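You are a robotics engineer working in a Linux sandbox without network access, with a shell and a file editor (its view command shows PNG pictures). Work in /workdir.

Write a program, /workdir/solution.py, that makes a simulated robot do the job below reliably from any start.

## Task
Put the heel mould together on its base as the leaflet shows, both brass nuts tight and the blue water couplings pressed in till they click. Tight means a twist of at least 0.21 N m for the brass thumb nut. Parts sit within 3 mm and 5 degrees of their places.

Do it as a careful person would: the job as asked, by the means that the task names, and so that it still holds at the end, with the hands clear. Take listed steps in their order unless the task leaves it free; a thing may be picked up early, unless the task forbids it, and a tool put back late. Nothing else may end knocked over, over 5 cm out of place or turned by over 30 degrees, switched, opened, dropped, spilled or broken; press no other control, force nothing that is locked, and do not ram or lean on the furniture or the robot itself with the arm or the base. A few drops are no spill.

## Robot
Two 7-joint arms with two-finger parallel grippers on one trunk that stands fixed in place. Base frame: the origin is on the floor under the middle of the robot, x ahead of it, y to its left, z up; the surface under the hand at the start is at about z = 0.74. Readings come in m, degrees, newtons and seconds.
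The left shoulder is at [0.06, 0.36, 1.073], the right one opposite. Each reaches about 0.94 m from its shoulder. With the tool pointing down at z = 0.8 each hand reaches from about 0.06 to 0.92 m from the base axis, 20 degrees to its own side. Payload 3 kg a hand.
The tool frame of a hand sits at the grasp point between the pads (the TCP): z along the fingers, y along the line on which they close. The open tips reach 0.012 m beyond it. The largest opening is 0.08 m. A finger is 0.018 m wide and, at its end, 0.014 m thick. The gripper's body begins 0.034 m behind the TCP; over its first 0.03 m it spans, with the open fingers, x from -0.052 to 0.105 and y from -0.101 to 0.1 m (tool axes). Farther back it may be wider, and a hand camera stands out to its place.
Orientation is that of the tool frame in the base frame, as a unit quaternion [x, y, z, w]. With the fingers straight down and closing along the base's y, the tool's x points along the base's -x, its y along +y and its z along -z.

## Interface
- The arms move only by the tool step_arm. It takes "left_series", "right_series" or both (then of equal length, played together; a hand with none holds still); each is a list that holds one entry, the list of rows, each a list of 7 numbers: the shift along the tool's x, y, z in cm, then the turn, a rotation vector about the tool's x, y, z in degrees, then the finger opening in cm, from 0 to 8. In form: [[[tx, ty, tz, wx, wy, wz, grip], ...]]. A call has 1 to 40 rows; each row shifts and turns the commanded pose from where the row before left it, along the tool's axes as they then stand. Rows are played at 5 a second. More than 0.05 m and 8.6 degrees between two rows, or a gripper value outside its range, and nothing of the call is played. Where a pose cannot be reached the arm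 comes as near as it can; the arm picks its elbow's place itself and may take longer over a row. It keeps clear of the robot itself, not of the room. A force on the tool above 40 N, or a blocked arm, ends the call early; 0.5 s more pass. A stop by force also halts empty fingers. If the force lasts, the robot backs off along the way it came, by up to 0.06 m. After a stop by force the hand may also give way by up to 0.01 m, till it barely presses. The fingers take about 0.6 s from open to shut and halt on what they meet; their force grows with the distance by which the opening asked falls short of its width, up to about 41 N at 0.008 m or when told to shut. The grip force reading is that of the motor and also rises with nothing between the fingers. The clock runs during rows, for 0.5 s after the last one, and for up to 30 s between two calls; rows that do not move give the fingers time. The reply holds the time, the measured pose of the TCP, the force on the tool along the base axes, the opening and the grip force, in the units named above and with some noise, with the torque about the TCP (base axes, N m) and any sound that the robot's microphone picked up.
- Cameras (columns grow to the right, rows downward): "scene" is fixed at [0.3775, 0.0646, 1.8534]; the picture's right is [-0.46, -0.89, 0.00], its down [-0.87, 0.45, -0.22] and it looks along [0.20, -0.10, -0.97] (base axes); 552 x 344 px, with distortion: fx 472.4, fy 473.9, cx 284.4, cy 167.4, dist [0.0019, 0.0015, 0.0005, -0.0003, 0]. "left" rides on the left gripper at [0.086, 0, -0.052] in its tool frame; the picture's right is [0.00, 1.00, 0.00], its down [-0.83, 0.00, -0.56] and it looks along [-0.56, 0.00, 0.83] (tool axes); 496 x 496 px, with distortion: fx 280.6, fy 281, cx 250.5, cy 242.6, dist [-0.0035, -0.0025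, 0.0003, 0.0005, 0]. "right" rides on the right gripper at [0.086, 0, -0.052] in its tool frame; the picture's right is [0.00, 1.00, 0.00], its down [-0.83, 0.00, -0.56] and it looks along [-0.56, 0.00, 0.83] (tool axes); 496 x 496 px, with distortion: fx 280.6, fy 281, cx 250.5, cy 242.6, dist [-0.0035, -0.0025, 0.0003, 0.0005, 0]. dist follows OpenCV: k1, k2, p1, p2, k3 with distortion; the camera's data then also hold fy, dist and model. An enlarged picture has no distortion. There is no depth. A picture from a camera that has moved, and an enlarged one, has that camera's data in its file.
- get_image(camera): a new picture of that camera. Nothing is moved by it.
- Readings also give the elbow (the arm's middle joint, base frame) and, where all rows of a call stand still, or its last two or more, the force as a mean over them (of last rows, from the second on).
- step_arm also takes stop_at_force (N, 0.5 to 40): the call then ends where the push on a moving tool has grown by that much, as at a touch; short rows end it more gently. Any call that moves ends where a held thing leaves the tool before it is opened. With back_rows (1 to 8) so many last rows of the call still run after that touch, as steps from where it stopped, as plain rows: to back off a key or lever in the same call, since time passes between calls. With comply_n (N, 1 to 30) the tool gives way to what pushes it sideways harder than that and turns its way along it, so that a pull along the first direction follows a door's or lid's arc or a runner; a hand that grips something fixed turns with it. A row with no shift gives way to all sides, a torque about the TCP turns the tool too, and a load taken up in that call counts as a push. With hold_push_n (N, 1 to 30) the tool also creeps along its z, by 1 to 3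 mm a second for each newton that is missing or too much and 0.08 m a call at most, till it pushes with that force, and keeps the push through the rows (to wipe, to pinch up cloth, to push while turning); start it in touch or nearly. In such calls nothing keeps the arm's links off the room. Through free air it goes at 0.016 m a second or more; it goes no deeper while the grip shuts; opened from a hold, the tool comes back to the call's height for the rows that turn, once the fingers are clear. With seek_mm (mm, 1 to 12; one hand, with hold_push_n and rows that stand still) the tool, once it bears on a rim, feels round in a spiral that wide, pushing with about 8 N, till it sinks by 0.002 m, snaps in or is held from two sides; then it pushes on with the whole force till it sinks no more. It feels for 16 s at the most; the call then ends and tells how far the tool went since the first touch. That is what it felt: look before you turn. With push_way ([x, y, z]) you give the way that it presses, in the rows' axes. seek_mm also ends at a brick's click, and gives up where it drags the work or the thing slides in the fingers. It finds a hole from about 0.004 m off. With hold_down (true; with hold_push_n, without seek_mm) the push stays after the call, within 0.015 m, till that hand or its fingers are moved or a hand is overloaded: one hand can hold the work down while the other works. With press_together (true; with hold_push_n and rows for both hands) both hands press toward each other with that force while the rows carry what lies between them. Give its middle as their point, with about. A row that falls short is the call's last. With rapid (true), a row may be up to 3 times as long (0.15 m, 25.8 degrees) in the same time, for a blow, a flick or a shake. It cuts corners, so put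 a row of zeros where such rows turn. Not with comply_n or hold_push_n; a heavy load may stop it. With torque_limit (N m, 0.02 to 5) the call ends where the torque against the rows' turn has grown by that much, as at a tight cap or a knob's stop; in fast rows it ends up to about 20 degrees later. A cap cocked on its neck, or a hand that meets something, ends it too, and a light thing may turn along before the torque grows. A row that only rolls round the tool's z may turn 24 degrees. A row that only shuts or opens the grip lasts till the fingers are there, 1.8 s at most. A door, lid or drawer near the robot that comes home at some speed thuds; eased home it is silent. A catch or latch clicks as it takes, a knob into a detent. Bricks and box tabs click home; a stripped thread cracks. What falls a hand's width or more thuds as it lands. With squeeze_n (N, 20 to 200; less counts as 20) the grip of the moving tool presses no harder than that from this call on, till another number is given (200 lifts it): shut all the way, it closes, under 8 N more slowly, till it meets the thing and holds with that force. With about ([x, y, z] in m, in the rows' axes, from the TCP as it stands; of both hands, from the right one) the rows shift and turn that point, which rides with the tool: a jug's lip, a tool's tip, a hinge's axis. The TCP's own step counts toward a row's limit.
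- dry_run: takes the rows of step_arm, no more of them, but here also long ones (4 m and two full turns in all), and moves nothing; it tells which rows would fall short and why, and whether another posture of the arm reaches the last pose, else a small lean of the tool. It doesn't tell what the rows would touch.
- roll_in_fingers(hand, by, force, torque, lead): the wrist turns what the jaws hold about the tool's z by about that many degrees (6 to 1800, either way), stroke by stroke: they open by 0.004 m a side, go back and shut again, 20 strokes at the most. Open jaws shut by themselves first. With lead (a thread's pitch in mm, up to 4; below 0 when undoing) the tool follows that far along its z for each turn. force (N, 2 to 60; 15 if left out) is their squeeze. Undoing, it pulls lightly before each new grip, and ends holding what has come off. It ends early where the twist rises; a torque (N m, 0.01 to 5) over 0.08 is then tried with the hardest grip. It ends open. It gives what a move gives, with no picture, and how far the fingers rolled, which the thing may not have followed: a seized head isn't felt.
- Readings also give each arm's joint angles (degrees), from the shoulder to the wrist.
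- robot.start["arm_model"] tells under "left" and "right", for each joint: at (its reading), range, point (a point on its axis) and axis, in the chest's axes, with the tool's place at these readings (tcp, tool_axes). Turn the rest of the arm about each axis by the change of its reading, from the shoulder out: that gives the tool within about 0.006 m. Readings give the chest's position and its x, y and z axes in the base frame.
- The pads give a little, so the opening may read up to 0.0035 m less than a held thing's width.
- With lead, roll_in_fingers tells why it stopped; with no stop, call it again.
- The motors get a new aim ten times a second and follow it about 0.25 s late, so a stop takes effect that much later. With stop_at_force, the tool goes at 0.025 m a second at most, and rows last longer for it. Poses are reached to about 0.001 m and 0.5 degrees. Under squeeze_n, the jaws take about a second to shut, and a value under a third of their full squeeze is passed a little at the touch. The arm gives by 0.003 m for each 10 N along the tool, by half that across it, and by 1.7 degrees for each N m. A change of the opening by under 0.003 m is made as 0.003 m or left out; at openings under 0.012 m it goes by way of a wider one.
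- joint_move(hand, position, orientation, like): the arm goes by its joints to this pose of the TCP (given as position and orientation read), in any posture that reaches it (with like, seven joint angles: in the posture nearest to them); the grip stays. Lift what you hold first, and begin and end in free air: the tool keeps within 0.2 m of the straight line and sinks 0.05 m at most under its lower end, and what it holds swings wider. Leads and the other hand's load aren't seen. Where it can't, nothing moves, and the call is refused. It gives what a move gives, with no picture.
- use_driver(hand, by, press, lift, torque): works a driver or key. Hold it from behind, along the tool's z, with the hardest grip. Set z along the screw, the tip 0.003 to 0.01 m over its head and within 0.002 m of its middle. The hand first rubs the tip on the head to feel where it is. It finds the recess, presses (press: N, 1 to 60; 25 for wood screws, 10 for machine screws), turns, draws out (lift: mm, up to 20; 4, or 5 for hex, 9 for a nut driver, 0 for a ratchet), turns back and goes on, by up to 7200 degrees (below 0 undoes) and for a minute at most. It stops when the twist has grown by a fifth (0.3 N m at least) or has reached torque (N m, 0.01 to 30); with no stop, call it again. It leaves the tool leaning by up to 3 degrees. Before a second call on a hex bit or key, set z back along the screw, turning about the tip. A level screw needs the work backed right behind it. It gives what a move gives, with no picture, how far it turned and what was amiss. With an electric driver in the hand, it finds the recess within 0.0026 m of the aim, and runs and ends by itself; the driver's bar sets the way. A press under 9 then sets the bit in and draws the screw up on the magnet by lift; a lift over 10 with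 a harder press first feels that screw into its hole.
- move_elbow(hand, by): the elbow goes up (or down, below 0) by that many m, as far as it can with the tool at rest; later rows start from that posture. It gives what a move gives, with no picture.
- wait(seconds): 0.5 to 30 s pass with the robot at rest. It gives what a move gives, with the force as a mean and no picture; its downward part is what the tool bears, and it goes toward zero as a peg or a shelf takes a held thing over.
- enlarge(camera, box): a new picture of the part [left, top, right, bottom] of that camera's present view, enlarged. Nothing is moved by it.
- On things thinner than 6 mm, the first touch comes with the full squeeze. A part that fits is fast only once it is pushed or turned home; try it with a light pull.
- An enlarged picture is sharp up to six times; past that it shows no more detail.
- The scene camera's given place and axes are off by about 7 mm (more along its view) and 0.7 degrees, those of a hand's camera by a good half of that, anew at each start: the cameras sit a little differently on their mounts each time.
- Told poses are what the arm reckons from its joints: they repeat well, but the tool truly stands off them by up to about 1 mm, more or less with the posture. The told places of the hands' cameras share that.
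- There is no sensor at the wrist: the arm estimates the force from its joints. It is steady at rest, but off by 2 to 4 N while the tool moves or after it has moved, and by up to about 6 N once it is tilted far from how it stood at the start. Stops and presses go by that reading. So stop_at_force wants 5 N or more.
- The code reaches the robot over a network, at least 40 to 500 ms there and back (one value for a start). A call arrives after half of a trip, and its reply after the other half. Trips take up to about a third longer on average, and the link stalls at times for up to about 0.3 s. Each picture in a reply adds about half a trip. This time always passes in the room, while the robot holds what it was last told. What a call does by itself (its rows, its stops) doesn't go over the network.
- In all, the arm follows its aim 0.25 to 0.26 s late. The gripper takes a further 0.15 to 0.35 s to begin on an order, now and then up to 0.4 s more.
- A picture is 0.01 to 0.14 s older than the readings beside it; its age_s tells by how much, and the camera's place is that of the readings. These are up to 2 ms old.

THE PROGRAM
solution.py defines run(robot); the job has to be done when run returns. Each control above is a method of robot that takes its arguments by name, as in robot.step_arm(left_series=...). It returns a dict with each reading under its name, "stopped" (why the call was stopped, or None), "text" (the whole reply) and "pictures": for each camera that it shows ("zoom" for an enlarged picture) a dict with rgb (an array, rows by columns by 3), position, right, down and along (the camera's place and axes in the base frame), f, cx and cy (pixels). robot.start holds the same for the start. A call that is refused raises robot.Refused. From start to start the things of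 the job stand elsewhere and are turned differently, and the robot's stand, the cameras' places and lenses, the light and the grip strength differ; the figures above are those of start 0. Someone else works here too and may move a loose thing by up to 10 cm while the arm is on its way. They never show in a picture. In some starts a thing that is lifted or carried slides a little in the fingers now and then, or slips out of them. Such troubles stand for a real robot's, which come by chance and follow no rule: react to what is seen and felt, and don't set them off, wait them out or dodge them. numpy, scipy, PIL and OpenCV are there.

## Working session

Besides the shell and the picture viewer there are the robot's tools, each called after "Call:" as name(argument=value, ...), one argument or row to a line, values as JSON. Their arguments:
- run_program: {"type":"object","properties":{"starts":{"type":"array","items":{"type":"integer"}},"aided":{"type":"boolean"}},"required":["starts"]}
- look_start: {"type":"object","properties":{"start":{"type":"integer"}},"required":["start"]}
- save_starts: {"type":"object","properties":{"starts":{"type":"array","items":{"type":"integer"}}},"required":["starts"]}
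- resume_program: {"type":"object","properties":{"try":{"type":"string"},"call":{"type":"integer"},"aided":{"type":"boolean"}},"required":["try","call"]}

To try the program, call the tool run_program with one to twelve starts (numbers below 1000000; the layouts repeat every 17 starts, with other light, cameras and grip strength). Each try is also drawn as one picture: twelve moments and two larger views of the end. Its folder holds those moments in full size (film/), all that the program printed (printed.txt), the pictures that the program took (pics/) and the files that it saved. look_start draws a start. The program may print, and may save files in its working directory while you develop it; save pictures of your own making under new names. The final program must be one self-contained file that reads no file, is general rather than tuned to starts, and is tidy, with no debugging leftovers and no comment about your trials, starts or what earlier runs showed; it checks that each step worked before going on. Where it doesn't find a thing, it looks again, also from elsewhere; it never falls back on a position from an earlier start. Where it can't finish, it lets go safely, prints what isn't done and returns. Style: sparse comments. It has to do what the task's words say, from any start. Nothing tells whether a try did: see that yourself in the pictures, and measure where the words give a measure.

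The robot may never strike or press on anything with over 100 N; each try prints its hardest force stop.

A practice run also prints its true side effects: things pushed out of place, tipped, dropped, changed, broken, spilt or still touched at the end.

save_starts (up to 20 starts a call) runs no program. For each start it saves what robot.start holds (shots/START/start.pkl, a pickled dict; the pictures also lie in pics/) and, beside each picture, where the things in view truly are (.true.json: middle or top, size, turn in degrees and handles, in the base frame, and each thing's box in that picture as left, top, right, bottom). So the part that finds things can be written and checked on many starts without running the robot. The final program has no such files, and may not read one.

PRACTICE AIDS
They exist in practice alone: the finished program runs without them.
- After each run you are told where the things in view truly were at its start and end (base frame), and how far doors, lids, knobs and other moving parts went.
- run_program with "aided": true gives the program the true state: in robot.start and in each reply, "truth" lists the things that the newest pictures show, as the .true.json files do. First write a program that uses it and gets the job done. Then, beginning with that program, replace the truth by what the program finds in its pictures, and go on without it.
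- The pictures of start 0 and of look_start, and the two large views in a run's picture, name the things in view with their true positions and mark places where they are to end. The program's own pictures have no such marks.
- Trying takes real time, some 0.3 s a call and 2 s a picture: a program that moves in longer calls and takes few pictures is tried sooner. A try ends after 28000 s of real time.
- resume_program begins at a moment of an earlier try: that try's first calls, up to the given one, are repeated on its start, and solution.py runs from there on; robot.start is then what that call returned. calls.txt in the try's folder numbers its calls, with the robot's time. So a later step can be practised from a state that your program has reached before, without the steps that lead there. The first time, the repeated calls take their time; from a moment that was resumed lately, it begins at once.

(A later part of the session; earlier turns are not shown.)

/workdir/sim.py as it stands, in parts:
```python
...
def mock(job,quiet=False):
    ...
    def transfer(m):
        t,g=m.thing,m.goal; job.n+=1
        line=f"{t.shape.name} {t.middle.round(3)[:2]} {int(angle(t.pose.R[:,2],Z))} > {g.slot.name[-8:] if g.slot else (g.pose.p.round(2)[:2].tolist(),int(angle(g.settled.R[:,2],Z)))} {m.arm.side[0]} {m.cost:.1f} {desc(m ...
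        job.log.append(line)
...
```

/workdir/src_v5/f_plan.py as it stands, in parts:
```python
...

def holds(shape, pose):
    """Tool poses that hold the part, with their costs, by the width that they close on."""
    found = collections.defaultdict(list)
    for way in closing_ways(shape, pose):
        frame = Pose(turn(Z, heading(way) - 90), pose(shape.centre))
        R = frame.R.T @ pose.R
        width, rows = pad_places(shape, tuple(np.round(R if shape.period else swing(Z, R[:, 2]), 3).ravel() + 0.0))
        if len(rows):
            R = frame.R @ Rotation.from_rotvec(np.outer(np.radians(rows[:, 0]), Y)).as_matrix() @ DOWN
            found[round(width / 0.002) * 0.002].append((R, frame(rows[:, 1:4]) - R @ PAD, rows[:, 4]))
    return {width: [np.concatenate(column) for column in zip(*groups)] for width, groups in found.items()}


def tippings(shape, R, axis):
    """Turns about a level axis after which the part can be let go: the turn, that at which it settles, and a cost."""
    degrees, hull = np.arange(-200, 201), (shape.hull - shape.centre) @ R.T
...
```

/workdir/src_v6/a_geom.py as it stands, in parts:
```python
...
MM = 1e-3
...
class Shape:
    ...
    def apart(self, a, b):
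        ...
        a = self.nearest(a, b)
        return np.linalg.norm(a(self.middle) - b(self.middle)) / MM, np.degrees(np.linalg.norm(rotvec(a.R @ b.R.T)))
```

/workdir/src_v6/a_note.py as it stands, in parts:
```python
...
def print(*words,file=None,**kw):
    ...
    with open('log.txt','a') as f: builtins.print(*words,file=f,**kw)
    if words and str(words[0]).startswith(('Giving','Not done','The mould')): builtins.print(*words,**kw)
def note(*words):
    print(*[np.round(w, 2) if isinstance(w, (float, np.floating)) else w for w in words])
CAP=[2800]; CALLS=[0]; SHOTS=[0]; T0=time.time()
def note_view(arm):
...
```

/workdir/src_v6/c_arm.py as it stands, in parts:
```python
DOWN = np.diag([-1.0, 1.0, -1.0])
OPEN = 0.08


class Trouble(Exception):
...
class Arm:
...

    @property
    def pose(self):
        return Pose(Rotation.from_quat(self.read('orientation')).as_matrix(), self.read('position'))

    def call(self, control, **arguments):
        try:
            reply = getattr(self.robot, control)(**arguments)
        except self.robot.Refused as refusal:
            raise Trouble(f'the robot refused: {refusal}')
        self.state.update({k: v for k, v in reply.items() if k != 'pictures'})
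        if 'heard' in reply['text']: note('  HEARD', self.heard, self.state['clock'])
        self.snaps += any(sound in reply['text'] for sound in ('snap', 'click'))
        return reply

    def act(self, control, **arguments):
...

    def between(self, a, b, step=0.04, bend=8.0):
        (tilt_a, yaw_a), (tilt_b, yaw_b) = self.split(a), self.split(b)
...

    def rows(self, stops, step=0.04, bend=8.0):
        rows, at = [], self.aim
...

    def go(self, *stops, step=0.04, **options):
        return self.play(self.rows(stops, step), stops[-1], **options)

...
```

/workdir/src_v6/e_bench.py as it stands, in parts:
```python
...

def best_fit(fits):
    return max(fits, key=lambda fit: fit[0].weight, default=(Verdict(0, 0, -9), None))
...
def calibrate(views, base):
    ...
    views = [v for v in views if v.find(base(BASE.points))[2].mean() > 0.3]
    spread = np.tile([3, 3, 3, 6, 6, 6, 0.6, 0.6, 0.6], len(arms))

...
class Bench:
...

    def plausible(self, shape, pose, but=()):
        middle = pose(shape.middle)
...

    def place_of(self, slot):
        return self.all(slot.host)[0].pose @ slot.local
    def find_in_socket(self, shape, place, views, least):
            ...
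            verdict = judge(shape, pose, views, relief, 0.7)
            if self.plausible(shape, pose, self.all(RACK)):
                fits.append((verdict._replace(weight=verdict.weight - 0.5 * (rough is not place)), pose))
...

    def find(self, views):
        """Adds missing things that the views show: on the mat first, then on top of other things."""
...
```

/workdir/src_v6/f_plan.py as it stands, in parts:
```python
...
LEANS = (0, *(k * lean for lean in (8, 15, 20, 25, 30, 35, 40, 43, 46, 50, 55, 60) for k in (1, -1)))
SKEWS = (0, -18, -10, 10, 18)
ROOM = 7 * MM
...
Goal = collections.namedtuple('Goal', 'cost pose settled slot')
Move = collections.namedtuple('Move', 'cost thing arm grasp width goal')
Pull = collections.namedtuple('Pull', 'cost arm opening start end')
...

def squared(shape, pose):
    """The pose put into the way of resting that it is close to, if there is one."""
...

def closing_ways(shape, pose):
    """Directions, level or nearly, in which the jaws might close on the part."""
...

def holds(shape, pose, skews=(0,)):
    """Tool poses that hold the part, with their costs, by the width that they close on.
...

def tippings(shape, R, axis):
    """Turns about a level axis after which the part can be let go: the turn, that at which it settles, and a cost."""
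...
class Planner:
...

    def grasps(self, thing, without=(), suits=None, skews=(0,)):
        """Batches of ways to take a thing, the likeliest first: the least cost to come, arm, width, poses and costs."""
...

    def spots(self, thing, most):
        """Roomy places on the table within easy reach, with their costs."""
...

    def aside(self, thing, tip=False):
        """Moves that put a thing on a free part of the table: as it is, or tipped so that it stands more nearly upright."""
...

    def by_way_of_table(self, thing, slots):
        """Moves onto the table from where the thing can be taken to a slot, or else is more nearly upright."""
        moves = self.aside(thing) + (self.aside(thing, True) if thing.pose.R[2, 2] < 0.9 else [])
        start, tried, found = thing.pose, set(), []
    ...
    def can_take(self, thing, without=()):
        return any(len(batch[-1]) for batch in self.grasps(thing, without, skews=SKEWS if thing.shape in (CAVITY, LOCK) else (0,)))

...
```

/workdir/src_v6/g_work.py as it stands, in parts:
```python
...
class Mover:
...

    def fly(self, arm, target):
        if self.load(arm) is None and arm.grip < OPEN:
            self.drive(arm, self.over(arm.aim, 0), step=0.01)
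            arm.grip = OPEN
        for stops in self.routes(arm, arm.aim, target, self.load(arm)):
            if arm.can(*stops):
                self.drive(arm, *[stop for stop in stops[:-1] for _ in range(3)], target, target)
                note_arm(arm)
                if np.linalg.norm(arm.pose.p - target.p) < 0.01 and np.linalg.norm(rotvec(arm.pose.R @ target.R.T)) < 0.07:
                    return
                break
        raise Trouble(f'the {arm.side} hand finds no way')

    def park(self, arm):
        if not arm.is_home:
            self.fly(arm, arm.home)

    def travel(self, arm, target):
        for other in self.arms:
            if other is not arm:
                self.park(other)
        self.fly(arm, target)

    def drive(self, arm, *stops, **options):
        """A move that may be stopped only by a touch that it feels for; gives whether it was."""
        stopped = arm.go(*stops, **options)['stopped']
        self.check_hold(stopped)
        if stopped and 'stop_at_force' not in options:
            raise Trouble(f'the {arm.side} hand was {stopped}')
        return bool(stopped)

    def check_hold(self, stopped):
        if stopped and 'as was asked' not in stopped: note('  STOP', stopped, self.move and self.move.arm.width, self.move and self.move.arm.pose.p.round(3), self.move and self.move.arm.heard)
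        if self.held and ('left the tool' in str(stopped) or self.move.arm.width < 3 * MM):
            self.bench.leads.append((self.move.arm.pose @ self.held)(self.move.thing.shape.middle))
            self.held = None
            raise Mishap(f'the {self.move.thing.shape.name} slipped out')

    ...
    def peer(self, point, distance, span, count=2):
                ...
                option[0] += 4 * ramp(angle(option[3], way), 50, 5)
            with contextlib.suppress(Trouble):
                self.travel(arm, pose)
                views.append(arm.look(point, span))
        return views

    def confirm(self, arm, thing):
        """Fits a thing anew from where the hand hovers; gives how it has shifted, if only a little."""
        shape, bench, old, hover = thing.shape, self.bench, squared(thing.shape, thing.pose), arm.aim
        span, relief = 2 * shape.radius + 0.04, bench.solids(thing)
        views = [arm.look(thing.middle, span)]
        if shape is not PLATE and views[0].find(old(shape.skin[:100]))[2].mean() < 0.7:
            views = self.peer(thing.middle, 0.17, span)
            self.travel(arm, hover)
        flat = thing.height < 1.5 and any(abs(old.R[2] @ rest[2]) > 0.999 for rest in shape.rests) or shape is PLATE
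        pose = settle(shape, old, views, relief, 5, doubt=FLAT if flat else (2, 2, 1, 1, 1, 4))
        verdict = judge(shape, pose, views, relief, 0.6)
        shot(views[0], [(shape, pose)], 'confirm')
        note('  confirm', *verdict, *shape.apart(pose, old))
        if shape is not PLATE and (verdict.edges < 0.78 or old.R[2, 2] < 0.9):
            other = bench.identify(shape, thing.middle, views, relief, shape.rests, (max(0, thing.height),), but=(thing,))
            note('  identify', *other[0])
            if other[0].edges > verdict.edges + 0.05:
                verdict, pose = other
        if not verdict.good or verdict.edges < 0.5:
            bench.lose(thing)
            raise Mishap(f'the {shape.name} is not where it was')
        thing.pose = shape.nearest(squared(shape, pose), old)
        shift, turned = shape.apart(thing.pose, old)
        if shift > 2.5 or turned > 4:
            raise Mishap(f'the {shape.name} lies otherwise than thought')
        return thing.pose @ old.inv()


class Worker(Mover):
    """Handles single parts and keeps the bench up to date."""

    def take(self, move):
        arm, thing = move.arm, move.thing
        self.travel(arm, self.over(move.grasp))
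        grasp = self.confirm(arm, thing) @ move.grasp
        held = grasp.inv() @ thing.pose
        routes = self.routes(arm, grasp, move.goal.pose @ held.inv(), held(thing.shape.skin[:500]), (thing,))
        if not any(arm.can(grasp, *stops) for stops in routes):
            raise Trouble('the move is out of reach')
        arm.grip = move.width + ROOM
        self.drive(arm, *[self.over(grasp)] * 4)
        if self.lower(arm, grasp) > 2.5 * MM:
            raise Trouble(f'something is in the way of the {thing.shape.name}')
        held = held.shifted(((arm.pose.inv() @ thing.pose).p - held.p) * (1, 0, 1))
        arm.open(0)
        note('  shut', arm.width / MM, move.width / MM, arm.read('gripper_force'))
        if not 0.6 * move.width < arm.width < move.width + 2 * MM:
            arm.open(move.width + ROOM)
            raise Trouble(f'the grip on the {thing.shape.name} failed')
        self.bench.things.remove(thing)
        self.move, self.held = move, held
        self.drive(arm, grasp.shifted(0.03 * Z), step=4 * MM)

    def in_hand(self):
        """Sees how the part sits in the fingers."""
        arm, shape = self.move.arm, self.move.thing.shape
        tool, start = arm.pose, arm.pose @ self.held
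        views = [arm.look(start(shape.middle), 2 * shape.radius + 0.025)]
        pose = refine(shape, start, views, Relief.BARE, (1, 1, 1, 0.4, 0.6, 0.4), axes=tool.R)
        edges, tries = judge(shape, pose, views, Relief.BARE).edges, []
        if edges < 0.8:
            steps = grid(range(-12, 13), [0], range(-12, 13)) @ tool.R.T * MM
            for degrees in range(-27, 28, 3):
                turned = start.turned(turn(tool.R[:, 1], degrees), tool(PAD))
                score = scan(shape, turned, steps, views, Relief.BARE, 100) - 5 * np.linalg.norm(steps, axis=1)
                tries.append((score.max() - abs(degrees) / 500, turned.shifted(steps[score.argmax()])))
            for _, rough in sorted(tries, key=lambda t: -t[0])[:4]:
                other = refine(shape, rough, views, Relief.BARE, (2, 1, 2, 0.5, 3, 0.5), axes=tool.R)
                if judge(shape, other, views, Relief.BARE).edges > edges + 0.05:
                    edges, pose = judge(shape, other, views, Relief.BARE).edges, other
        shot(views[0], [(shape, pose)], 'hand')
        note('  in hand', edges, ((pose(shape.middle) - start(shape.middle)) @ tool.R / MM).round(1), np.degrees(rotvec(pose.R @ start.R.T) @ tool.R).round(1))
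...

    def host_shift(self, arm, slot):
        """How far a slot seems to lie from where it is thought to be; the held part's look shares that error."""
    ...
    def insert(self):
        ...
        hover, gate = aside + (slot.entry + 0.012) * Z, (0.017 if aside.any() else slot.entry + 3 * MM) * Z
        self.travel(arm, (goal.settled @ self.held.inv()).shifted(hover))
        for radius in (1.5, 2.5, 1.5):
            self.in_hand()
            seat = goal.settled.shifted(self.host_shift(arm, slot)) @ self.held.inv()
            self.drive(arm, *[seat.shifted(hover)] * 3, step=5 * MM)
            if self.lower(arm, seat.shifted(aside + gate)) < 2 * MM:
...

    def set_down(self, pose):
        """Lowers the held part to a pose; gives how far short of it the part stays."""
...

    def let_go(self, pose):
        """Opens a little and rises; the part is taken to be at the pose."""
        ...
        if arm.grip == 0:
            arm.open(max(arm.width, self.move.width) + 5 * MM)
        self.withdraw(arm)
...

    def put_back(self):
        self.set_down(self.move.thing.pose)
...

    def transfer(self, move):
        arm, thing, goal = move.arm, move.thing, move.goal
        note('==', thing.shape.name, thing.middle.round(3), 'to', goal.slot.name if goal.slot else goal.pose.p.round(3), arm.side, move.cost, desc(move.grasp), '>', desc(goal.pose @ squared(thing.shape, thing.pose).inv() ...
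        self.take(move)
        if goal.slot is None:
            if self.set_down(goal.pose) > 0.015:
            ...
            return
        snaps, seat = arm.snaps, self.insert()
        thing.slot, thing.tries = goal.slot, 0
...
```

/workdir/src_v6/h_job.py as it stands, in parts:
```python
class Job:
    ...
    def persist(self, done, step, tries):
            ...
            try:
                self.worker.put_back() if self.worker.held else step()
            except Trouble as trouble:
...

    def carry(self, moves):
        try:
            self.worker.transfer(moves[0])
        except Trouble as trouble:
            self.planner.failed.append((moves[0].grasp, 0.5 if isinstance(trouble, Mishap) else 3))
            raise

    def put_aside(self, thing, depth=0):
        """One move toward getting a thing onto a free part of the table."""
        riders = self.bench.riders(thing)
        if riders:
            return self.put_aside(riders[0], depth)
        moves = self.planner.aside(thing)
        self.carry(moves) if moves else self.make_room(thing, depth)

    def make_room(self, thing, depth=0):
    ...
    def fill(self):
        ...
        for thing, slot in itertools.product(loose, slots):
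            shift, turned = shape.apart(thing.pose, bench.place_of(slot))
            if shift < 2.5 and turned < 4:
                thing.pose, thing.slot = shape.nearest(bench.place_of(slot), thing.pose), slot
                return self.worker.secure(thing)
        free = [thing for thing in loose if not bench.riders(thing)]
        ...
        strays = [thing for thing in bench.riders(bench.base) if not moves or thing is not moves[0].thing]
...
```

```bash
cd /workdir && cat > p1.py <<'E'
from ed import *
# ---- A posture
sub('c_arm.py',"OPEN = 0.08\n","OPEN = 0.08\nEASY_JOINTS = (0, -25, 0, 137, 0, 68, 0)\n")
sub('c_arm.py','''    @property
    def is_home(self):
        return np.linalg.norm(self.pose.p - self.home.p) < 0.02
''','''    @property
    def swivel(self):
        """How far the elbow has swung aside from its highest place."""
        out = unit(self.pose((0, 0, -0.207)) - self.shoulder)
        return angle(np.cross(out, Z), np.cross(out, self.read('elbow') - self.shoulder))

    @property
    def is_wound(self):
        return self.swivel > 30 or np.abs(self.read('joint angles')[[0, 2]]).max() > 65

    def unwind(self):
        self.act('joint_move', position=self.home.p.tolist(), orientation=Rotation.from_matrix(self.home.R).as_quat().tolist(),
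                 like=list(EASY_JOINTS))
''')
between('g_work.py',"    def fly(self, arm, target):","    def drive(",'''    def fly(self, arm, target):
        """Moves the hand over everything to a pose; gives whether it got there."""
        if self.load(arm) is None and arm.grip < OPEN:
            self.drive(arm, self.over(arm.aim, 0), step=0.01)
            arm.grip = OPEN
        for stops in self.routes(arm, arm.aim, target, self.load(arm)):
            if arm.can(*stops):
                self.drive(arm, *[stop for stop in stops[:-1] for _ in range(3)], target, target)
                note_arm(arm)
                return np.linalg.norm(arm.pose.p - target.p) < 0.01 and np.linalg.norm(rotvec(arm.pose.R @ target.R.T)) < 0.07
        return False

    def park(self, arm):
        """Brings the hand home, and the arm back to an easy posture, which it loses over many moves."""
        arrived = np.linalg.norm(arm.pose.p - arm.home.p) < 0.02 or self.fly(arm, arm.home)
        if not arrived:
            self.drive(arm, Pose(arm.aim.R, np.maximum(arm.aim.p, (-9, -9, arm.home.p[2]))))
        if not arrived or arm.is_wound:
            note('  unwind', arm.side, arrived, arm.swivel, arm.read('joint angles').round())
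            arm.unwind()
            self.check_hold(arm.state['stopped'])

    def travel(self, arm, target):
        for each in sorted(self.arms, key=lambda each: each is arm):
            if each is not arm or arm.is_wound and not self.held:
                self.park(each)
        if not self.fly(arm, target):
            self.park(arm)
            if not self.fly(arm, target):
                raise Trouble(f'the {arm.side} hand finds no way')
        if arm.swivel > 20:
            note('  elbow', arm.side, arm.swivel)
            arm.act('move_elbow', by=0.3)
            note('  elbow now', arm.swivel, ((arm.pose.p - target.p) / MM).round(1))
            self.check_hold(arm.state['stopped'])

''')
# ---- D confirm
between('g_work.py',"    def confirm(self, arm, thing):","class Worker",'''    def confirm(self, arm, thing):
        """Fits a thing anew from where the hand hovers, and in doubt from more sides; gives how it has shifted, if only a little."""
        shape, old, hover = thing.shape, squared(thing.shape, thing.pose), arm.aim
        span = 2 * shape.radius + 0.04
        views = [arm.look(thing.middle, span)]
        verdict, pose = self.bench.refit(thing, views)
        shot(views[0], [(shape, pose)], 'confirm')
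        note('  confirm', *verdict, *shape.apart(pose, old))
        sure = shape.alike(pose, old) and verdict.edges > 0.6 or lies_flat(shape, pose) and verdict.edges > 0.78
        if shape is not PLATE and (not sure or views[0].find(pose(shape.skin[:100]))[2].mean() < 0.7):
            views += self.peer(thing.middle, 0.17, span + 0.03)
            verdict, pose = self.bench.refit(thing, views)
            shot(views[-1], [(shape, pose)], 'confirm2')
            note('  confirm again', *verdict, *shape.apart(pose, old))
        if not verdict.good or verdict.edges < 0.48:
            self.bench.lose(thing)
            raise Mishap(f'the {shape.name} is not where it was')
        thing.pose = shape.nearest(squared(shape, pose), old)
        if not shape.alike(thing.pose, old):
            raise Mishap(f'the {shape.name} lies otherwise than thought')
        if len(views) > 1:
            self.travel(arm, hover)
        return thing.pose @ old.inv()


''')
sub('a_geom.py','''np.degrees(np.linalg.norm(rotvec(a.R @ b.R.T)))
''','''np.degrees(np.linalg.norm(rotvec(a.R @ b.R.T)))

    def alike(self, a, b):
        shift, turned = self.apart(a, b)
        return shift < 2.5 and turned < 4
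''')
sub('h_job.py','''            shift, turned = shape.apart(thing.pose, bench.place_of(slot))
            if shift < 2.5 and turned < 4:
''','''            if shape.alike(thing.pose, bench.place_of(slot)):
''')
sub('e_bench.py','''def best_fit(fits):''','''def lies_flat(shape, pose):
    """Whether it rests on the table itself."""
    ups = [copy.R[2] for copy in shape.copies(pose)] if shape.period else [np.array([-np.hypot(*pose.R[2, :2]), 0, pose.R[2, 2]])]
    return height_of(shape, pose) < 1.5 and any(up @ rest[2] > 0.999 for up in ups for rest in shape.rests)


def best_fit(fits):''')
between('e_bench.py',"    def plausible(","    def place_of(",'''    def plausible(self, shape, pose):
        middle = pose(shape.middle)
        x, y, _ = self.all(LEAFLET)[0].pose.local(middle)
        return (self.on_table(middle, 8) and height_of(shape, pose) > -2 and (x < 0.003 or abs(y) > 0.205)
                and min(np.linalg.norm(middle - arm.shoulder) for arm in self.arms) < 0.97
                and sum(other is shape and np.linalg.norm(middle - place) < 0.015 for other, place in self.mirages) < 2)

    def identify(self, shape, spot, views, relief, rests, floors=(0,), reach=12, tilted=False):
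        """The pose of a part near the spot that the pictures bear out best, with their verdict."""
        views, fits = best_views(views, np.r_[spot[:2], TABLE + 0.015 + np.mean(floors) * MM], 4), []
        for pose in hunt(shape, rests, spot, views[:3], relief, reach * max(1, shape.radius / 0.025), floors, tilted) if views else ():
            raised = tilted or height_of(shape, pose) > 2
            pose = refine(shape, pose, views, relief, LOOSE if raised else FLAT)
            if self.plausible(shape, pose) and not self.overlaps(shape, pose):
                verdict, odd = judge(shape, pose, views, relief, 0.6), abs(pose.R[2, 2] - shape.rests[0][2, 2]) > 0.1
                fits.append((verdict._replace(weight=verdict.weight - 0.5 * (int(odd) + raised + tilted)), pose))
        return best_fit(fits)

    def examine(self, shape, spot, views, relief, depth, reach=12):
        """The best fit near a spot. Depth 0 tries the usual way of lying first, 1 all flat ways, 2 tilted ones too."""
        fits = [self.identify(shape, spot, views, relief, shape.rests if depth else shape.rests[:1], reach=reach)]
        if not depth and fits[0][0].weight > 0:
            fits.append(self.identify(shape, fits[0][1](shape.middle), views, relief, shape.rests[1:], reach=8))
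        under = -relief.gap(np.r_[spot[:2], TABLE] + square(reach + (depth == 2) * shape.radius / MM / 2, 4)) / MM
        under = np.where(under < 100, under, 0)
        low, high = max(0, min(under.min(), under.max() - 30)), under.max()
        if high > 3 and (depth or fits[0][0].weight > 0):
            floors = np.arange(high, max(low, high - 33, 2), -3)
            fits.append(self.identify(shape, spot, views, relief, shape.rests, np.union1d(floors, np.round(under)), reach))
        if depth == 2 and high > 3 and best_fit(fits)[0].edges < 0.7:
            floors = np.arange(max(0, low - 14), high + 4, 4)
            fits.append(self.identify(shape, spot, views, relief, shape.tilts, floors, reach, True))
        return best_fit(fits)

    def refit(self, thing, views):
        """A known thing's pose in new views, with their verdict; where they are in doubt, other ways of lying are tried too."""
        shape, old, relief = thing.shape, squared(thing.shape, thing.pose), self.solids(thing)
        doubt = FLAT if shape is PLATE or lies_flat(shape, old) else LOOSE if len(views) > 1 else (2, 2, 1, 1, 1, 4)
        pose = settle(shape, old, views, relief, 5, doubt=doubt)
        verdict = judge(shape, pose, views, relief, 0.6)
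        if shape is not PLATE and (verdict.edges < 0.78 or old.R[2, 2] < 0.9):
            self.things.remove(thing)
            if len(views) > 1:
                other = self.examine(shape, thing.middle, views, relief, 1 + (verdict.edges < 0.65))
            else:
                other = self.identify(shape, thing.middle, views, relief, shape.rests, (max(0, thing.height),))
            self.things.append(thing)
            if other[0].edges > verdict.edges + 0.05:
                return other
        return verdict, pose

    def review(self, views):
        """Forgets the things that the views show to be gone."""
        for thing in [thing for thing in self.things if thing.shape not in (BASE, LEAFLET)]:
            shape, relief, edges = thing.shape, self.solids(thing), []
            for view in best_views(views, thing.middle, 3):
                shown = sum(len(s.points) for s in sights(shape, thing.pose, [view], relief))
                if shown > max(20, 0.25 * len(shape.points)) and np.linalg.norm(thing.middle - view.camera.p) < 0.42:
                    edges.append(judge(shape, settle(shape, thing.pose, [view], relief, 3), [view], relief, 0.7).edges)
            note('  review', thing.shape.name, np.round(edges, 2)) if edges and max(edges) < 0.6 else 0
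            if edges and max(edges) < 0.42 and (len(edges) > 1 or not thing.slot):
                note('gone', thing.shape.name, thing.middle.round(3))
                self.lose(thing)

''')
between('e_bench.py',"            if self.plausible(shape, pose, self.all(RACK)):","    def find(self",'''            if self.plausible(shape, pose) and not self.overlaps(shape, pose, *self.all(RACK)) and verdict.weight > 2.2:
                fits.append((verdict._replace(weight=verdict.edges - 0.1 * (rough is not place)), pose))
        verdict, pose = best_fit(fits)
        note('  socket', shape.name, place.p.round(3), pose and angle(pose.R[:, 2], Z), pose and (pose.p[2] - place.p[2]) / MM, *verdict)
        if verdict.edges > least:
            self.add(shape, pose)

''')
sub('e_bench.py',"[3, 3, 3, 6, 6, 6, 0.6","[3, 3, 7, 6, 6, 6, 0.6")
# squared moves to bench
between('f_plan.py',"def squared(shape, pose):","def closing_ways",'''def laid(shape, R):
    """The attitudes in which a part can rest, each reached from this one by the shortest turn; the nearest first."""
    if shape.period:
        ups = [*np.eye(3), *-np.eye(3)]
    else:
        ups = [turn(Z, heading(R[2])) @ (np.hypot(*rest[2, :2]), 0, rest[2, 2]) for rest in shape.rests]
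    return [swing(R @ up, Z) @ R for up in sorted(ups, key=lambda up: -up @ R[2])]


''')
src=open('/workdir/src/f_plan.py').read(); i=src.index('def laid('); j=src.index('def closing_ways'); laid=src[i:j]
open('/workdir/src/f_plan.py','w').write(src[:i]+src[j:])
between('e_bench.py',"def lies_flat(","def best_fit",laid+'''def lies_flat(shape, pose):
    """Whether it rests on the table itself."""
    return height_of(shape, pose) < 1.5 and angle(laid(shape, pose.R)[0][2], pose.R[2]) < 2.5


def squared(shape, pose):
    """The pose put into the way of resting that it is close to, if there is one."""
    axis = max(pose.R.T if shape.period else pose.R.T[2:], key=lambda a: abs(a[2]))
    if abs(axis[2]) < 0.99:
        return pose
    return pose.turned(swing(axis * np.sign(axis[2]), Z), pose(shape.middle))


''')
# ---- planner
sub('f_plan.py',"SKEWS = (0, -18, -10, 10, 18)","SKEWS = (0, -12, 12, -23, 23, -34, 34)")
sub('f_plan.py',"Move = collections.namedtuple('Move', 'cost thing arm grasp width goal')","""Grips = collections.namedtuple('Grips', 'least arm pose opening R p cost')
Move = collections.namedtuple('Move', 'cost thing arm grasp held opening goal')""")
between('f_plan.py',"def holds(","def tippings",'''def holds(shape, pose):
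    """Tool poses that hold the part, with their costs, by the width that they close on."""
    found = collections.defaultdict(list)
    for way in closing_ways(shape, pose):
        across = unit(np.cross(way, Z))
        frame = Pose(np.c_[across, way, np.cross(across, way)], pose(shape.centre))
        R = frame.R.T @ pose.R
        width, rows = pad_places(shape, tuple(np.round(R if shape.period else swing(Z, R[:, 2]), 3).ravel() + 0.0))
        if len(rows):
            R = frame.R @ Rotation.from_rotvec(np.outer(np.radians(rows[:, 0]), Y)).as_matrix() @ DOWN
            found[round(width / 0.002) * 0.002].append((R, frame(rows[:, 1:4]) - R @ PAD, rows[:, 4] + 3 * abs(way[2])))
    return {width: [np.concatenate(column) for column in zip(*groups)] for width, groups in found.items()}


''')
between('f_plan.py',"    def grasps(self","    def spots(",'''    def grudge(self, R, p):
        """The cost of being near tool poses that have failed."""
        return sum(penalty * (np.linalg.norm(p - pose.p, axis=1) < 0.02) * ramp((R * pose.R).sum((1, 2)), 2.8, 2.98)
                   for pose, penalty in self.failed)

    def grips(self, thing, without=(), suits=None, skews=(0,)):
        """Batches of ways to take a thing, the likeliest first. Jaws that come at a skew turn a block square as they shut,
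        which gains reach but does only for moving it about."""
        shape, lying, batches = thing.shape, squared(thing.shape, thing.pose), []
        around, including = self.bench.relief(thing, *without), self.bench.relief(*without)
        for skew in skews:
            pose = lying.turned(turn(Z, skew), lying(shape.centre))
            for width, (R, p, cost) in holds(shape, pose).items():
                face = np.ptp(pose(shape.skin) @ unit(np.cross(R[0, :, 1], Z)))
                opening = max(width, np.ptp(lying(shape.skin) @ R[0, :, 1])) + ROOM
                keep = suits(np.swapaxes(R, 1, 2) @ pose.R) if suits else np.ones(len(R), bool)
                if keep.any() and opening < OPEN and abs(skew) < 0.56 * heading((width, face)):
                    R, p, cost = R[keep], p[keep], cost[keep] + self.grudge(R[keep], p[keep]) + abs(skew) / 10
                    for arm in self.arms:
                        total = cost + reach_cost(arm, R, p, including)
                        order = np.argsort(total, kind='stable')[:(total < np.inf).sum()]
                        batches += [(Grips(total[i[0]], arm, pose, opening, R[i], p[i], total[i]), width)
                                    for i in np.split(order, 150 * 2 ** np.arange(10)) if len(i)]
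        for grips, width in sorted(batches, key=lambda batch: batch[0].least):
            cost = crowding(fingers(grips.opening, width), grips.R, grips.p, around, grips.cost)
            cost = crowding(PALM, grips.R, grips.p, including, cost)
            yield grips._replace(R=grips.R[cost < np.inf], p=grips.p[cost < np.inf], cost=cost[cost < np.inf])

    def moves(self, thing, goals, batches):
        """For each goal that the thing can be taken to in one grip, the best such move; the best of all comes first."""
        if not goals:
            return []
        relief, found = self.bench.relief(thing), {}
        (goal_R, goal_p), extra = stacked([goal.pose for goal in goals]), np.array([goal.cost for goal in goals])
        for least, arm, pose, opening, R, p, cost in batches:
            if found and least > min(move.cost for move in found.values()) - extra.min():
                break
            turns = goal_R @ pose.R.T
            z, y = (turns[:, 2] @ R[:, :, k].T for k in (2, 1))
            to, by = np.nonzero((z < -0.48) & (np.abs(y) < 0.36))
            if len(to):
                width = np.ptp(pose(thing.shape.skin) @ R[0, :, 1])
                there = turns[to] @ R[by], np.einsum('nij,nj->ni', turns[to], p[by] - pose.p) + goal_p[to]
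                total = cost[by] + extra[to] + reach_cost(arm, *there, relief) + self.grudge(*there) + 0.4 * ramp(there[0][:, 0, 0], -1, 1)
                total = crowding(PALM, *there, relief, crowding(fingers(width + 5 * MM, width), *there, relief, total))
                order = np.argsort(total)[:(total < np.inf).sum()]
                for i in order[np.unique(to[order], return_index=True)[1]]:
                    if to[i] not in found or total[i] < found[to[i]].cost:
                        grasp = Pose(R[by[i]], p[by[i]])
                        found[to[i]] = Move(total[i], thing, arm, grasp, grasp.inv() @ pose, opening, goals[to[i]])
        return sorted(found.values(), key=lambda move: move.cost)

    def into(self, thing, slots):
        """Moves that take a thing straight to one of the slots."""
        goals = [Goal(0.25 * short, pose.shifted(short * MM * Z), pose, slot) for slot in slots
                 for pose in thing.shape.copies(self.bench.place_of(slot)) for short in slot.shorts]
        most = np.cos(np.radians(1 if thing.shape is NUT else 61))
        return self.moves(thing, goals, self.grips(thing, suits=lambda held: (-held[:, 2, 2] > most) & (np.abs(held[:, 1, 2]) < 0.1)))

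''')
between('f_plan.py',"    def aside(self","    def by_way_of_table",'''    def free_places(self, thing, turns, most):
        """Goals on free parts of the table. turns: the attitude in which it is let go, that in which it settles, and a cost."""
        shape, goals = thing.shape, []
        for (spot, price), (R, settled, cost) in itertools.product(self.spots(thing, most), turns):
            for yaw in range(0, 360, 15 if len(turns) < 9 else 45):
                goals.append(Goal(price + cost, *(shape.resting(turn(Z, yaw) @ each, spot, TABLE) for each in (R, settled)), None))
        if not goals:
            return []
        R, p = stacked([goal.pose for goal in goals])
        close = floors(shape.skin[:300], R, p, self.bench.relief(thing), (12, 30, 50)) > p[:, 2:] + 2 * MM
        return [goal._replace(cost=goal.cost + 1.5 * near.sum()) for goal, near in zip(goals, close)
                if not near[0] and self.bench.on_table(goal.pose(shape.skin[:60])).all()]

    def resting_places(self, thing):
        """Those where it lies as it does now; if it is tilted, in one of the two nearest ways of resting."""
        R = squared(thing.shape, thing.pose).R
        rests = laid(thing.shape, R)
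        turns = [(rests[0], rests[0], 0)]
        if angle(rests[0][2], R[2]) > 5:
            turns = [(rest, rest, 1 - rest[2, 2]) for rest in rests[:2]] + [(R, rests[0], 8)]
        return self.free_places(thing, turns, 12 if thing.shape is PLATE else 5)

    def aside(self, thing):
        goals = self.resting_places(thing)
        moves = self.moves(thing, goals, self.grips(thing))
        if thing.shape in (CAVITY, LOCK) and (not moves or moves[0].cost > 8):
            moves = self.moves(thing, goals, self.grips(thing, skews=SKEWS))
        return moves

    def tipped(self, thing):
        """Moves onto the table after which a thing stands more nearly upright."""
        shape, pose = thing.shape, squared(thing.shape, thing.pose)
        ways = [way for way in closing_ways(shape, pose) if 0 <= heading(way) + 1 < 180 and abs(way @ pose.R[:, 2]) < 0.05]
        turns = [(turn(way, at) @ pose.R, turn(way, rest) @ pose.R, cost) for way in ways
                 for at, rest, cost in tippings(shape, pose.R, way) if (turn(way, rest) @ pose.R)[2, 2] > pose.R[2, 2] + 0.5]
        return self.moves(thing, self.free_places(thing, turns, 3), self.grips(thing))

    def unloading(self, move, held):
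        """Moves that put down the part in the hand: where it came from if it stood firm there, or on a free spot."""
        thing = move.thing
        back = Goal(0 if lies_flat(thing.shape, thing.pose) or thing.pose.R[2, 2] > 0.99 else 12, thing.pose, thing.pose, None)
        grips = Grips(0, move.arm, thing.pose, move.opening, *stacked([thing.pose @ held.inv()]), np.zeros(1))
        return self.moves(thing, [back] + self.resting_places(thing), [grips]) or [move._replace(goal=back)]

''')
sub('f_plan.py',"self.aside(thing, True) if","self.tipped(thing) if")
sub('f_plan.py',"any(len(batch[-1]) for batch in self.grasps(","any(len(grips.cost) for grips in self.grips(")
# ---- worker
between('g_work.py',"    def take(self, move):","    def host_shift",'''    def take(self, move):
        arm, thing = move.arm, move.thing
        self.travel(arm, self.over(move.grasp))
        grasp, width = self.confirm(arm, thing) @ move.grasp, np.ptp(move.held(thing.shape.skin)[:, 1])
        routes = self.routes(arm, grasp, move.goal.pose @ move.held.inv(), move.held(thing.shape.skin[:500]), (thing,))
        if not any(arm.can(grasp, *stops) for stops in routes):
            raise Trouble('the move is out of reach')
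        arm.grip = move.opening
        self.drive(arm, *[self.over(grasp)] * 4)
        if self.lower(arm, grasp) > 2.5 * MM:
            raise Trouble(f'something is in the way of the {thing.shape.name}')
        held = move.held.shifted(((arm.pose.inv() @ grasp @ move.held).p - move.held.p) * (1, 0, 1))
        arm.open(0)
        note('  shut', arm.width / MM, width / MM, arm.read('gripper_force'))
        if not 0.6 * width < arm.width < move.opening - 4 * MM:
            arm.open(move.opening)
            raise Trouble(f'the grip on the {thing.shape.name} failed')
        self.bench.things.remove(thing)
        thing.pose, self.move, self.held = arm.pose @ held, move, held
        self.drive(arm, grasp.shifted(0.03 * Z), step=4 * MM)

    def in_hand(self):
        """Sees how the part sits in the fingers; in doubt, against more than one background."""
        arm, shape = self.move.arm, self.move.thing.shape
        tool, start, views = arm.pose, arm.pose @ self.held, []
        for rise in (0, 0.035, 0.08):
            if rise:
                self.drive(arm, *[tool.shifted(rise * (Z - X / 2))] * 3, step=0.02)
            views.append(arm.look((arm.pose @ self.held)(shape.middle), 2 * shape.radius + 0.025))
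            views[-1].told = tool @ arm.pose.inv() @ views[-1].told
            pose = refine(shape, start, views, Relief.BARE, (1, 1, 1, 0.4, 0.6, 0.4), axes=tool.R)
            edges = judge(shape, pose, views, Relief.BARE).edges
            if edges > 0.8:
                break
        else:
            steps, tries = grid(range(-12, 13), [0], range(-12, 13)) @ tool.R.T * MM, []
            for degrees in range(-27, 28, 3):
                turned = start.turned(turn(tool.R[:, 1], degrees), tool(PAD))
                score = scan(shape, turned, steps, views, Relief.BARE, 100) - 5 * np.linalg.norm(steps, axis=1)
                tries.append((score.max() - abs(degrees) / 500, turned.shifted(steps[score.argmax()])))
            for _, rough in sorted(tries, key=lambda t: -t[0])[:4]:
                other = refine(shape, rough, views, Relief.BARE, (2, 1, 2, 0.5, 3, 0.5), axes=tool.R)
                if judge(shape, other, views, Relief.BARE).edges > edges + 0.05:
                    edges, pose = judge(shape, other, views, Relief.BARE).edges, other
        shot(views[-1], [(shape, pose)], 'hand')
        note('  in hand', edges, len(views), ((pose(shape.middle) - start(shape.middle)) @ tool.R / MM).round(1), np.degrees(rotvec(pose.R @ start.R.T) @ tool.R).round(1))
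        if edges > 0.45:
            self.held = tool.inv() @ pose

    def bring(self, pose):
        """Carries the held part till it hangs straight over a pose, and checks the hold on the way."""
        arm = self.move.arm
        self.travel(arm, self.over(pose @ self.held.inv(), 0.02, self.load(arm)).shifted(0.03 * Z))
        self.in_hand()
        end = pose @ self.held.inv()
        self.drive(arm, Pose(end.R, np.maximum(end.p, (-9, -9, arm.aim.p[2]))), step=0.015, bend=4)

''')
sub('c_arm.py','''    def go(self, *stops, step=0.04, **options):
        return self.play(self.rows(stops, step), stops[-1], **options)''','''    def go(self, *stops, step=0.04, bend=8.0, **options):
        return self.play(self.rows(stops, step, bend), stops[-1], **options)''')
sub('c_arm.py',"def rows(self, stops, step=0.04, bend=8.0):","def rows(self, stops, step, bend):")
sub('c_arm.py',"def between(self, a, b, step=0.04, bend=8.0):","def between(self, a, b, step, bend):")
sub('g_work.py','''        self.travel(arm, (goal.settled @ self.held.inv()).shifted(hover))
        for radius in (1.5, 2.5, 1.5):
            self.in_hand()
''','''        for radius in (1.5, 2.5, 1.5):
            self.bring(goal.settled.shifted(hover))
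            self.drive(arm, *[(goal.settled @ self.held.inv()).shifted(hover)] * 2, step=0.012)
''')
between('g_work.py',"    def set_down(self","    def let_go",'''    def set_down(self, goal):
        self.bring(goal.pose)
        arm, end = self.move.arm, goal.pose @ self.held.inv()
        self.drive(arm, *[end.shifted(0.025 * Z)] * 2, step=5 * MM, stop_at_force=TOUCH)
        if self.lower(arm, end, 1.5 * MM) > 0.01:
            raise Trouble('the place on the table is not free')
        self.let_go(goal.settled)

''')
sub('g_work.py',"arm.open(max(arm.width, self.move.width) + 5 * MM)","arm.open(max(arm.width, np.ptp(self.move.held(thing.shape.skin)[:, 1])) + 5 * MM)")
between('g_work.py',"    def put_back(self):","    def transfer","")
between('g_work.py',"        self.take(move)\n","        snaps, seat = ",'''        if self.held:
            self.move = move
        else:
            self.take(move)
        if goal.slot is None:
            self.set_down(goal)
            with contextlib.suppress(Trouble):
                self.confirm(arm, thing)
            return
''')
sub('g_work.py',"desc(goal.pose @ squared(thing.shape, thing.pose).inv() @ move.grasp)","desc(goal.pose @ move.held.inv())")
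# ---- job
sub('h_job.py',"self.worker.put_back() if self.worker.held else step()","self.unload() if self.worker.held else step()")
between('h_job.py',"    def carry(self","    def put_aside",'''    def carry(self, moves):
        move = moves[0]
        try:
            self.worker.transfer(move)
        except Mishap:
            self.planner.failed.append((move.grasp, 0.5))
            raise
        except Trouble:
            self.planner.failed += [(move.grasp, 3), (move.goal.pose @ move.held.inv(), 2)]
            raise

    def unload(self):
        self.carry(self.planner.unloading(self.worker.move, self.worker.held))

''')
sub('h_job.py','''        moves = sorted((move for thing in free for move in self.planner.into(thing, slots)[:1]), key=lambda move: move.cost)
        strays = [thing for thing in bench.riders(bench.base) if not moves or thing is not moves[0].thing]
        if strays:
            return self.put_aside(strays[0])
''','''        strays = bench.riders(bench.base)
        moves = sorted((move for thing in free for move in self.planner.into(thing, slots)[:1]),
                       key=lambda move: move.cost - 8 * (move.thing in strays))
        strays = [thing for thing in strays if not moves or thing is not moves[0].thing]
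        if strays:
            return self.put_aside(strays[0])
''')
sub('h_job.py','''        with contextlib.suppress(Trouble):
            if self.worker.held:
                self.worker.put_back()
''','''        for _ in range(3):
            with contextlib.suppress(Trouble):
                if self.worker.held:
                    self.unload()
''')
E
python3 p1.py && sed -i 's/desc(g.pose@squared(t.shape,t.pose).inv()@m.grasp)/desc(g.pose@m.held.inv())/; s/sk{np.degrees(m.grasp.R\[2,1\]):.0f}/op{m.opening*1e3:.0f}/' sim.py && ./build.sh && python3 -c "import solution" && cat S17 && time ./all.sh sim.py
```

```text
025_start68 024_start69 024_start70 025_start37 025_start38 025_start39 025_start40 024_start58 024_start59 024_start60 024_start61 024_start62 024_start63 024_start64 025_start65 024_start66 025_start67
--- L 0
water coupling [ 0.734 -0.309] 90 > ([0.44, 0.02], 90) r 5.5 yaw 95 lean 0 z 17.9 op43 > yaw 20 lean -0 z 17.9 2s
water coupling [0.508 0.162] 90 > ([0.44, -0.02], 90) l 4.9 yaw -37 lean 8 z 17.7 op43 > yaw -22 lean 8 z 17.9 2s
OK 27 23s plate [0.73  0.012] 0 > ([0.32, -0.24], 0) l 4.4 yaw -
--- L 1
cavity block [ 0.904 -0.254] 0 > ([0.47, -0.01], 0) r 4.8 yaw 6 lean -20 z 26.0 op37 > yaw 126 lean -20 z 25.9 1s
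OK 26 20s plate [0.78  0.101] 0 > ([0.4, -0.26], 0) l 5.0 yaw -9
--- L 2
cover plate [0.849 0.082] 0 > ([0.44, 0.29], 0) l 7.3 yaw 103 lean 30 z 16.8 op59 > yaw -107 lean 30 z 16.4 1s
water coupling [0.575 0.226] 90 > t -64 mm l 5.1 yaw -140 lean 30 z 16.3 op24 > yaw -60 lean -60 z 118.5 0s
OK 22 13s plate [0.849 0.082] 0 > ([0.44, 0.29], 0) l 7.3 yaw 10
--- L 3
cover plate [0.78  0.007] 0 > ([0.42, -0.39], 0) r 6.7 yaw 90 lean -25 z 16.5 op59 > yaw 45 lean -25 z 16.5 2s
water coupling [ 0.764 -0.203] 89 > ([0.5, -0.01], 90) r 4.5 yaw 98 lean 0 z 18.1 op43 > yaw 23 lean 0 z 17.9 2s
OK 25 16s plate [0.78  0.007] 0 > ([0.42, -0.39], 0) r 6.7 yaw 9
--- L 4
cover plate [0.78  0.101] 0 > ([0.39, 0.26], 0) l 6.0 yaw -90 lean 0 z 13.8 op59 > yaw 45 lean 0 z 13.8 1s
locking block [ 0.578 -0.281] 0 > t -69 mm r 5.5 yaw 62 lean 25 z 48.1 op61 > yaw 90 lean 25 z 68.4 0s
water coupling [ 0.398 -0.238] 89 > t +64 mm l 5.5 yaw 179 lean 35 z 16.3 op24 > yaw -60 lean -55 z 116.7 0s
OK 24 16s plate [0.78  0.101] 0 > ([0.39, 0.26], 0) l 6.0 yaw -9
--- L 5
cover plate [ 0.73  -0.115] 0 > ([0.36, 0.15], 0) r 5.4 yaw 90 lean 0 z 16.8 op59 > yaw -165 lean 0 z 16.8 1s
water coupling [ 0.776 -0.489] 89 > ([0.44, 0.02], 89) r 5.3 yaw 37 lean 15 z 17.7 op43 > yaw 22 lean 15 z 17.8 1s
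OK 23 15s plate [ 0.73  -0.115] 0 > ([0.36, 0.15], 0) r 5.4 yaw 
--- L 6
cover plate [ 0.801 -0.054] 0 > ([0.4, -0.12], 0) r 7.6 yaw 89 lean -8 z 19.9 op59 > yaw 134 lean -8 z 19.8 0s
water coupling [ 0.625 -0.121] 89 > ([0.44, -0.01], 89) r 11.7 yaw -172 lean 50 z 15.8 op36 > yaw -7 lean 50 z 16.2 2s
OK 21 12s plate [ 0.801 -0.054] 0 > ([0.4, -0.12], 0) r 7.6 yaw 
--- L 7
cover plate [ 0.743 -0.174] 0 > ([0.29, -0.12], 0) r 8.0 yaw -101 lean 25 z 18.1 op59 > yaw 94 lean 25 z 18.0 1s
cavity block [ 0.906 -0.437] 0 > ([0.48, -0.05], 0) r 9.7 yaw 18 lean -25 z 37.8 op60 > yaw 119 lean -25 z 37.8 2s
locking block [0.893 0.144] 0 > ([0.48, -0.05], 0) l 10.2 yaw -30 lean -25 z 39.4 op47 > yaw -116 lean -25 z 39.4 3s
water coupling [0.765 0.096] 89 > ([0.43, 0.0], 89) l 4.4 yaw -15 lean 0 z 18.2 op24 > yaw -0 lean 0 z 18.4 2s
water coupling [ 0.66  -0.406] 89 > ([0.43, 0.0], 89) r 7.3 yaw -16 lean 0 z 18.3 op24 > yaw -1 lean 0 z 18.4 2s
OK 28 30s plate [ 0.743 -0.174] 0 > ([0.29, -0.12], 0) r 8.0 yaw
--- L 8
cover plate [ 0.73  -0.066] 0 > ([0.51, -0.24], 0) r 6.5 yaw 90 lean 0 z 16.8 op59 > yaw 75 lean 0 z 16.8 1s
water coupling [ 0.678 -0.39 ] 89 > ([0.45, -0.02], 90) r 5.1 yaw 54 lean 15 z 17.7 op43 > yaw -6 lean 15 z 17.8 1s
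OK 25 20s plate [ 0.73  -0.066] 0 > ([0.51, -0.24], 0) r 6.5 yaw
--- L 9
cavity block [ 0.916 -0.326] 0 > t -47 mm r 6.2 yaw -141 lean 40 z 57.0 op61 > yaw 90 lean 40 z 76.8 0s
water coupling [ 0.8   -0.109] 90 > ([0.45, 0.02], 89) r 8.3 yaw 33 lean -25 z 17.5 op43 > yaw 168 lean -25 z 17.6 1s
OK 24 17s plate [ 0.73  -0.043] 0 > ([0.34, 0.2], 0) r 3.6 yaw 9
--- L 10
cover plate [ 0.73 -0.02] 0 > ([0.46, -0.33], 0) r 6.2 yaw 90 lean 8 z 15.3 op59 > yaw 45 lean 8 z 15.3 1s
water coupling [0.863 0.22 ] 89 > t -64 mm l 6.7 yaw -73 lean -30 z 16.4 op24 > yaw -135 lean 60 z 119.5 0s
OK 23 13s plate [ 0.73 -0.02] 0 > ([0.46, -0.33], 0) r 6.2 yaw 9
--- L 11
water coupling [0.693 0.098] 89 > ([0.38, 0.01], 89) l 7.2 yaw -166 lean -8 z 16.4 op36 > yaw 149 lean -8 z 15.9 1s
cover plate [ 0.73  -0.049] 0 > ([0.35, 0.2], 0) r 5.5 yaw 90 lean 0 z 15.3 op59 > yaw 45 lean 0 z 15.3 1s
cavity block [ 0.715 -0.243] 0 > t -47 mm r 5.2 yaw 171 lean 15 z 42.5 op61 > yaw 90 lean 15 z 62.4 0s
water coupling [ 0.666 -0.412] 89 > ([0.47, -0.01], 89) r 5.5 yaw 76 lean 25 z 16.6 op24 > yaw -29 lean 25 z 16.6 1s
OK 24 19s plate [ 0.73  -0.049] 0 > ([0.35, 0.2], 0) r 5.5 yaw 9
--- L 12
locking block [ 0.885 -0.34 ] 0 > ([0.37, 0.05], 0) r 8.9 yaw 16 lean -20 z 40.8 op47 > yaw 147 lean -20 z 41.0 3s
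water coupling [ 0.524 -0.409] 89 > ([0.44, 0.02], 89) r 5.7 yaw 99 lean 30 z 18.7 op43 > yaw 24 lean 30 z 19.0 2s
water coupling [ 0.803 -0.042] 90 > ([0.46, 0.01], 89) r 6.3 yaw 21 lean -20 z 17.6 op43 > yaw 141 lean -20 z 17.7 1s
OK 25 20s plate [ 0.73  -0.045] 0 > ([0.36, 0.2], 0) r 2.5 yaw 9
--- L 13
cover plate [0.739 0.106] 0 > ([0.3, 0.01], 0) l 8.4 yaw 96 lean 8 z 19.8 op59 > yaw -84 lean 8 z 19.8 0s
sprue bush [ 0.522 -0.065] 179 > ([0.45, -0.02], 90) r 9.4 yaw 150 lean 43 z 16.7 op29 > yaw 105 lean -33 z 16.6 10s
sprue bush [0.45 0.  ] 90 > t -32 mm l 5.4 yaw 105 lean 30 z 16.3 op29 > yaw -60 lean -60 z 112.4 0s
water coupling [ 0.834 -0.268] 89 > ([0.43, 0.0], 89) r 5.4 yaw 57 lean 0 z 18.3 op24 > yaw -3 lean 0 z 18.4 1s
OK 23 31s plate [0.739 0.106] 0 > ([0.3, 0.01], 0) l 8.4 yaw 96 
--- L 14
locking block [0.838 0.359] 0 > t -69 mm l 6.9 yaw 167 lean -8 z 44.0 op61 > yaw -90 lean -8 z 64.1 0s
water coupling [0.58 0.33] 90 > t -64 mm l 5.5 yaw -108 lean 30 z 16.2 op24 > yaw -60 lean -60 z 116.5 0s
OK 23 15s plate [0.73  0.105] 0 > ([0.35, -0.3], 0) l 4.4 yaw -9
--- L 15
locking block [ 0.895 -0.328] 0 > t -69 mm r 5.6 yaw 56 lean -20 z 37.8 op61 > yaw 90 lean -20 z 58.0 0s
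water coupling [ 0.472 -0.036] 180 > ([0.45, -0.02], 90) r 7.7 yaw 150 lean -20 z 20.6 op24 > yaw -75 lean 50 z 16.2 23s
OK 25 44s plate [ 0.73  -0.045] 0 > ([0.35, 0.18], 0) r 4.6 yaw 
--- L 16
water coupling [0.745 0.104] 89 > ([0.4, -0.2], 89) l 6.5 yaw -174 lean 0 z 17.6 op40 > yaw -9 lean -0 z 17.4 1s
locking block [ 0.651 -0.288] 0 > ([0.55, -0.07], 0) r 4.8 yaw 62 lean 35 z 39.3 op61 > yaw 2 lean 35 z 39.1 2s
water coupling [ 0.629 -0.146] 89 > ([0.43, 0.0], 89) r 4.6 yaw 29 lean 0 z 18.6 op24 > yaw -1 lean 0 z 18.4 2s
OK 24 18s plate [0.78  0.065] 0 > ([0.34, 0.09], 0) l 4.9 yaw 90
real	3m1.171s
user	5m40.463s
sys	0m7.257s
```

```bash
cd /workdir && cat > p2.py <<'E'
from ed import *
between('g_work.py',"    def bring(self, pose):","    def host_shift",'''    def bring(self, shift):
        """Carries the held part to a place near its goal, and checks the hold on the way."""
        arm, goal = self.move.arm, self.move.goal
        self.travel(arm, self.over((goal.pose @ self.held.inv()).shifted(shift), 0, self.load(arm)).shifted(0.035 * Z))
        self.in_hand()
        end = goal.pose @ self.held.inv()
        if floors(np.vstack([PALM, fingers(arm.width + 2 * MM)]), *stacked([end]), self.bench.relief(), (0,))[0, 0] > end.p[2] + 4 * MM:
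            raise Trouble(f'the {self.move.thing.shape.name} has slid too far in the fingers')
        hover = end.shifted(shift)
        self.drive(arm, Pose(hover.R, np.maximum(hover.p, (-9, -9, arm.aim.p[2]))), hover, hover, step=0.014, bend=4)

''')
sub('g_work.py','''            self.bring(goal.settled.shifted(hover))
            self.drive(arm, *[(goal.settled @ self.held.inv()).shifted(hover)] * 2, step=0.012)
''','''            self.bring(hover)
''')
between('g_work.py',"    def set_down(self","    def let_go",'''    def set_down(self, goal):
        self.bring(0.04 * Z)
        if self.lower(self.move.arm, goal.pose @ self.held.inv(), 1.5 * MM) > 0.01:
            raise Trouble('the place on the table is not free')
        self.let_go(goal.settled)

    def abandon(self):
        """Puts the held part down on whatever is under it."""
        arm, shape = self.move.arm, self.move.thing.shape
        self.lower(arm, arm.pose.shifted(-height_of(shape, arm.pose @ self.held) * MM * Z))
        self.let_go(arm.pose @ self.held)

''')
sub('h_job.py','''        for _ in range(3):
            with contextlib.suppress(Trouble):
                if self.worker.held:
                    self.unload()
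''','''        for release in (self.unload, self.unload, self.worker.abandon):
            with contextlib.suppress(Trouble):
                if self.worker.held:
                    release()
''')
sub('a_note.py','CAP=[2800]','CAP=[3600]')
sub('a_note.py',"('Giving','Not done','The mould')","('Giving','Not done','The mould')")
E
python3 p2.py && ./build.sh && python3 -c "import solution"
```

```text
(no output)
```

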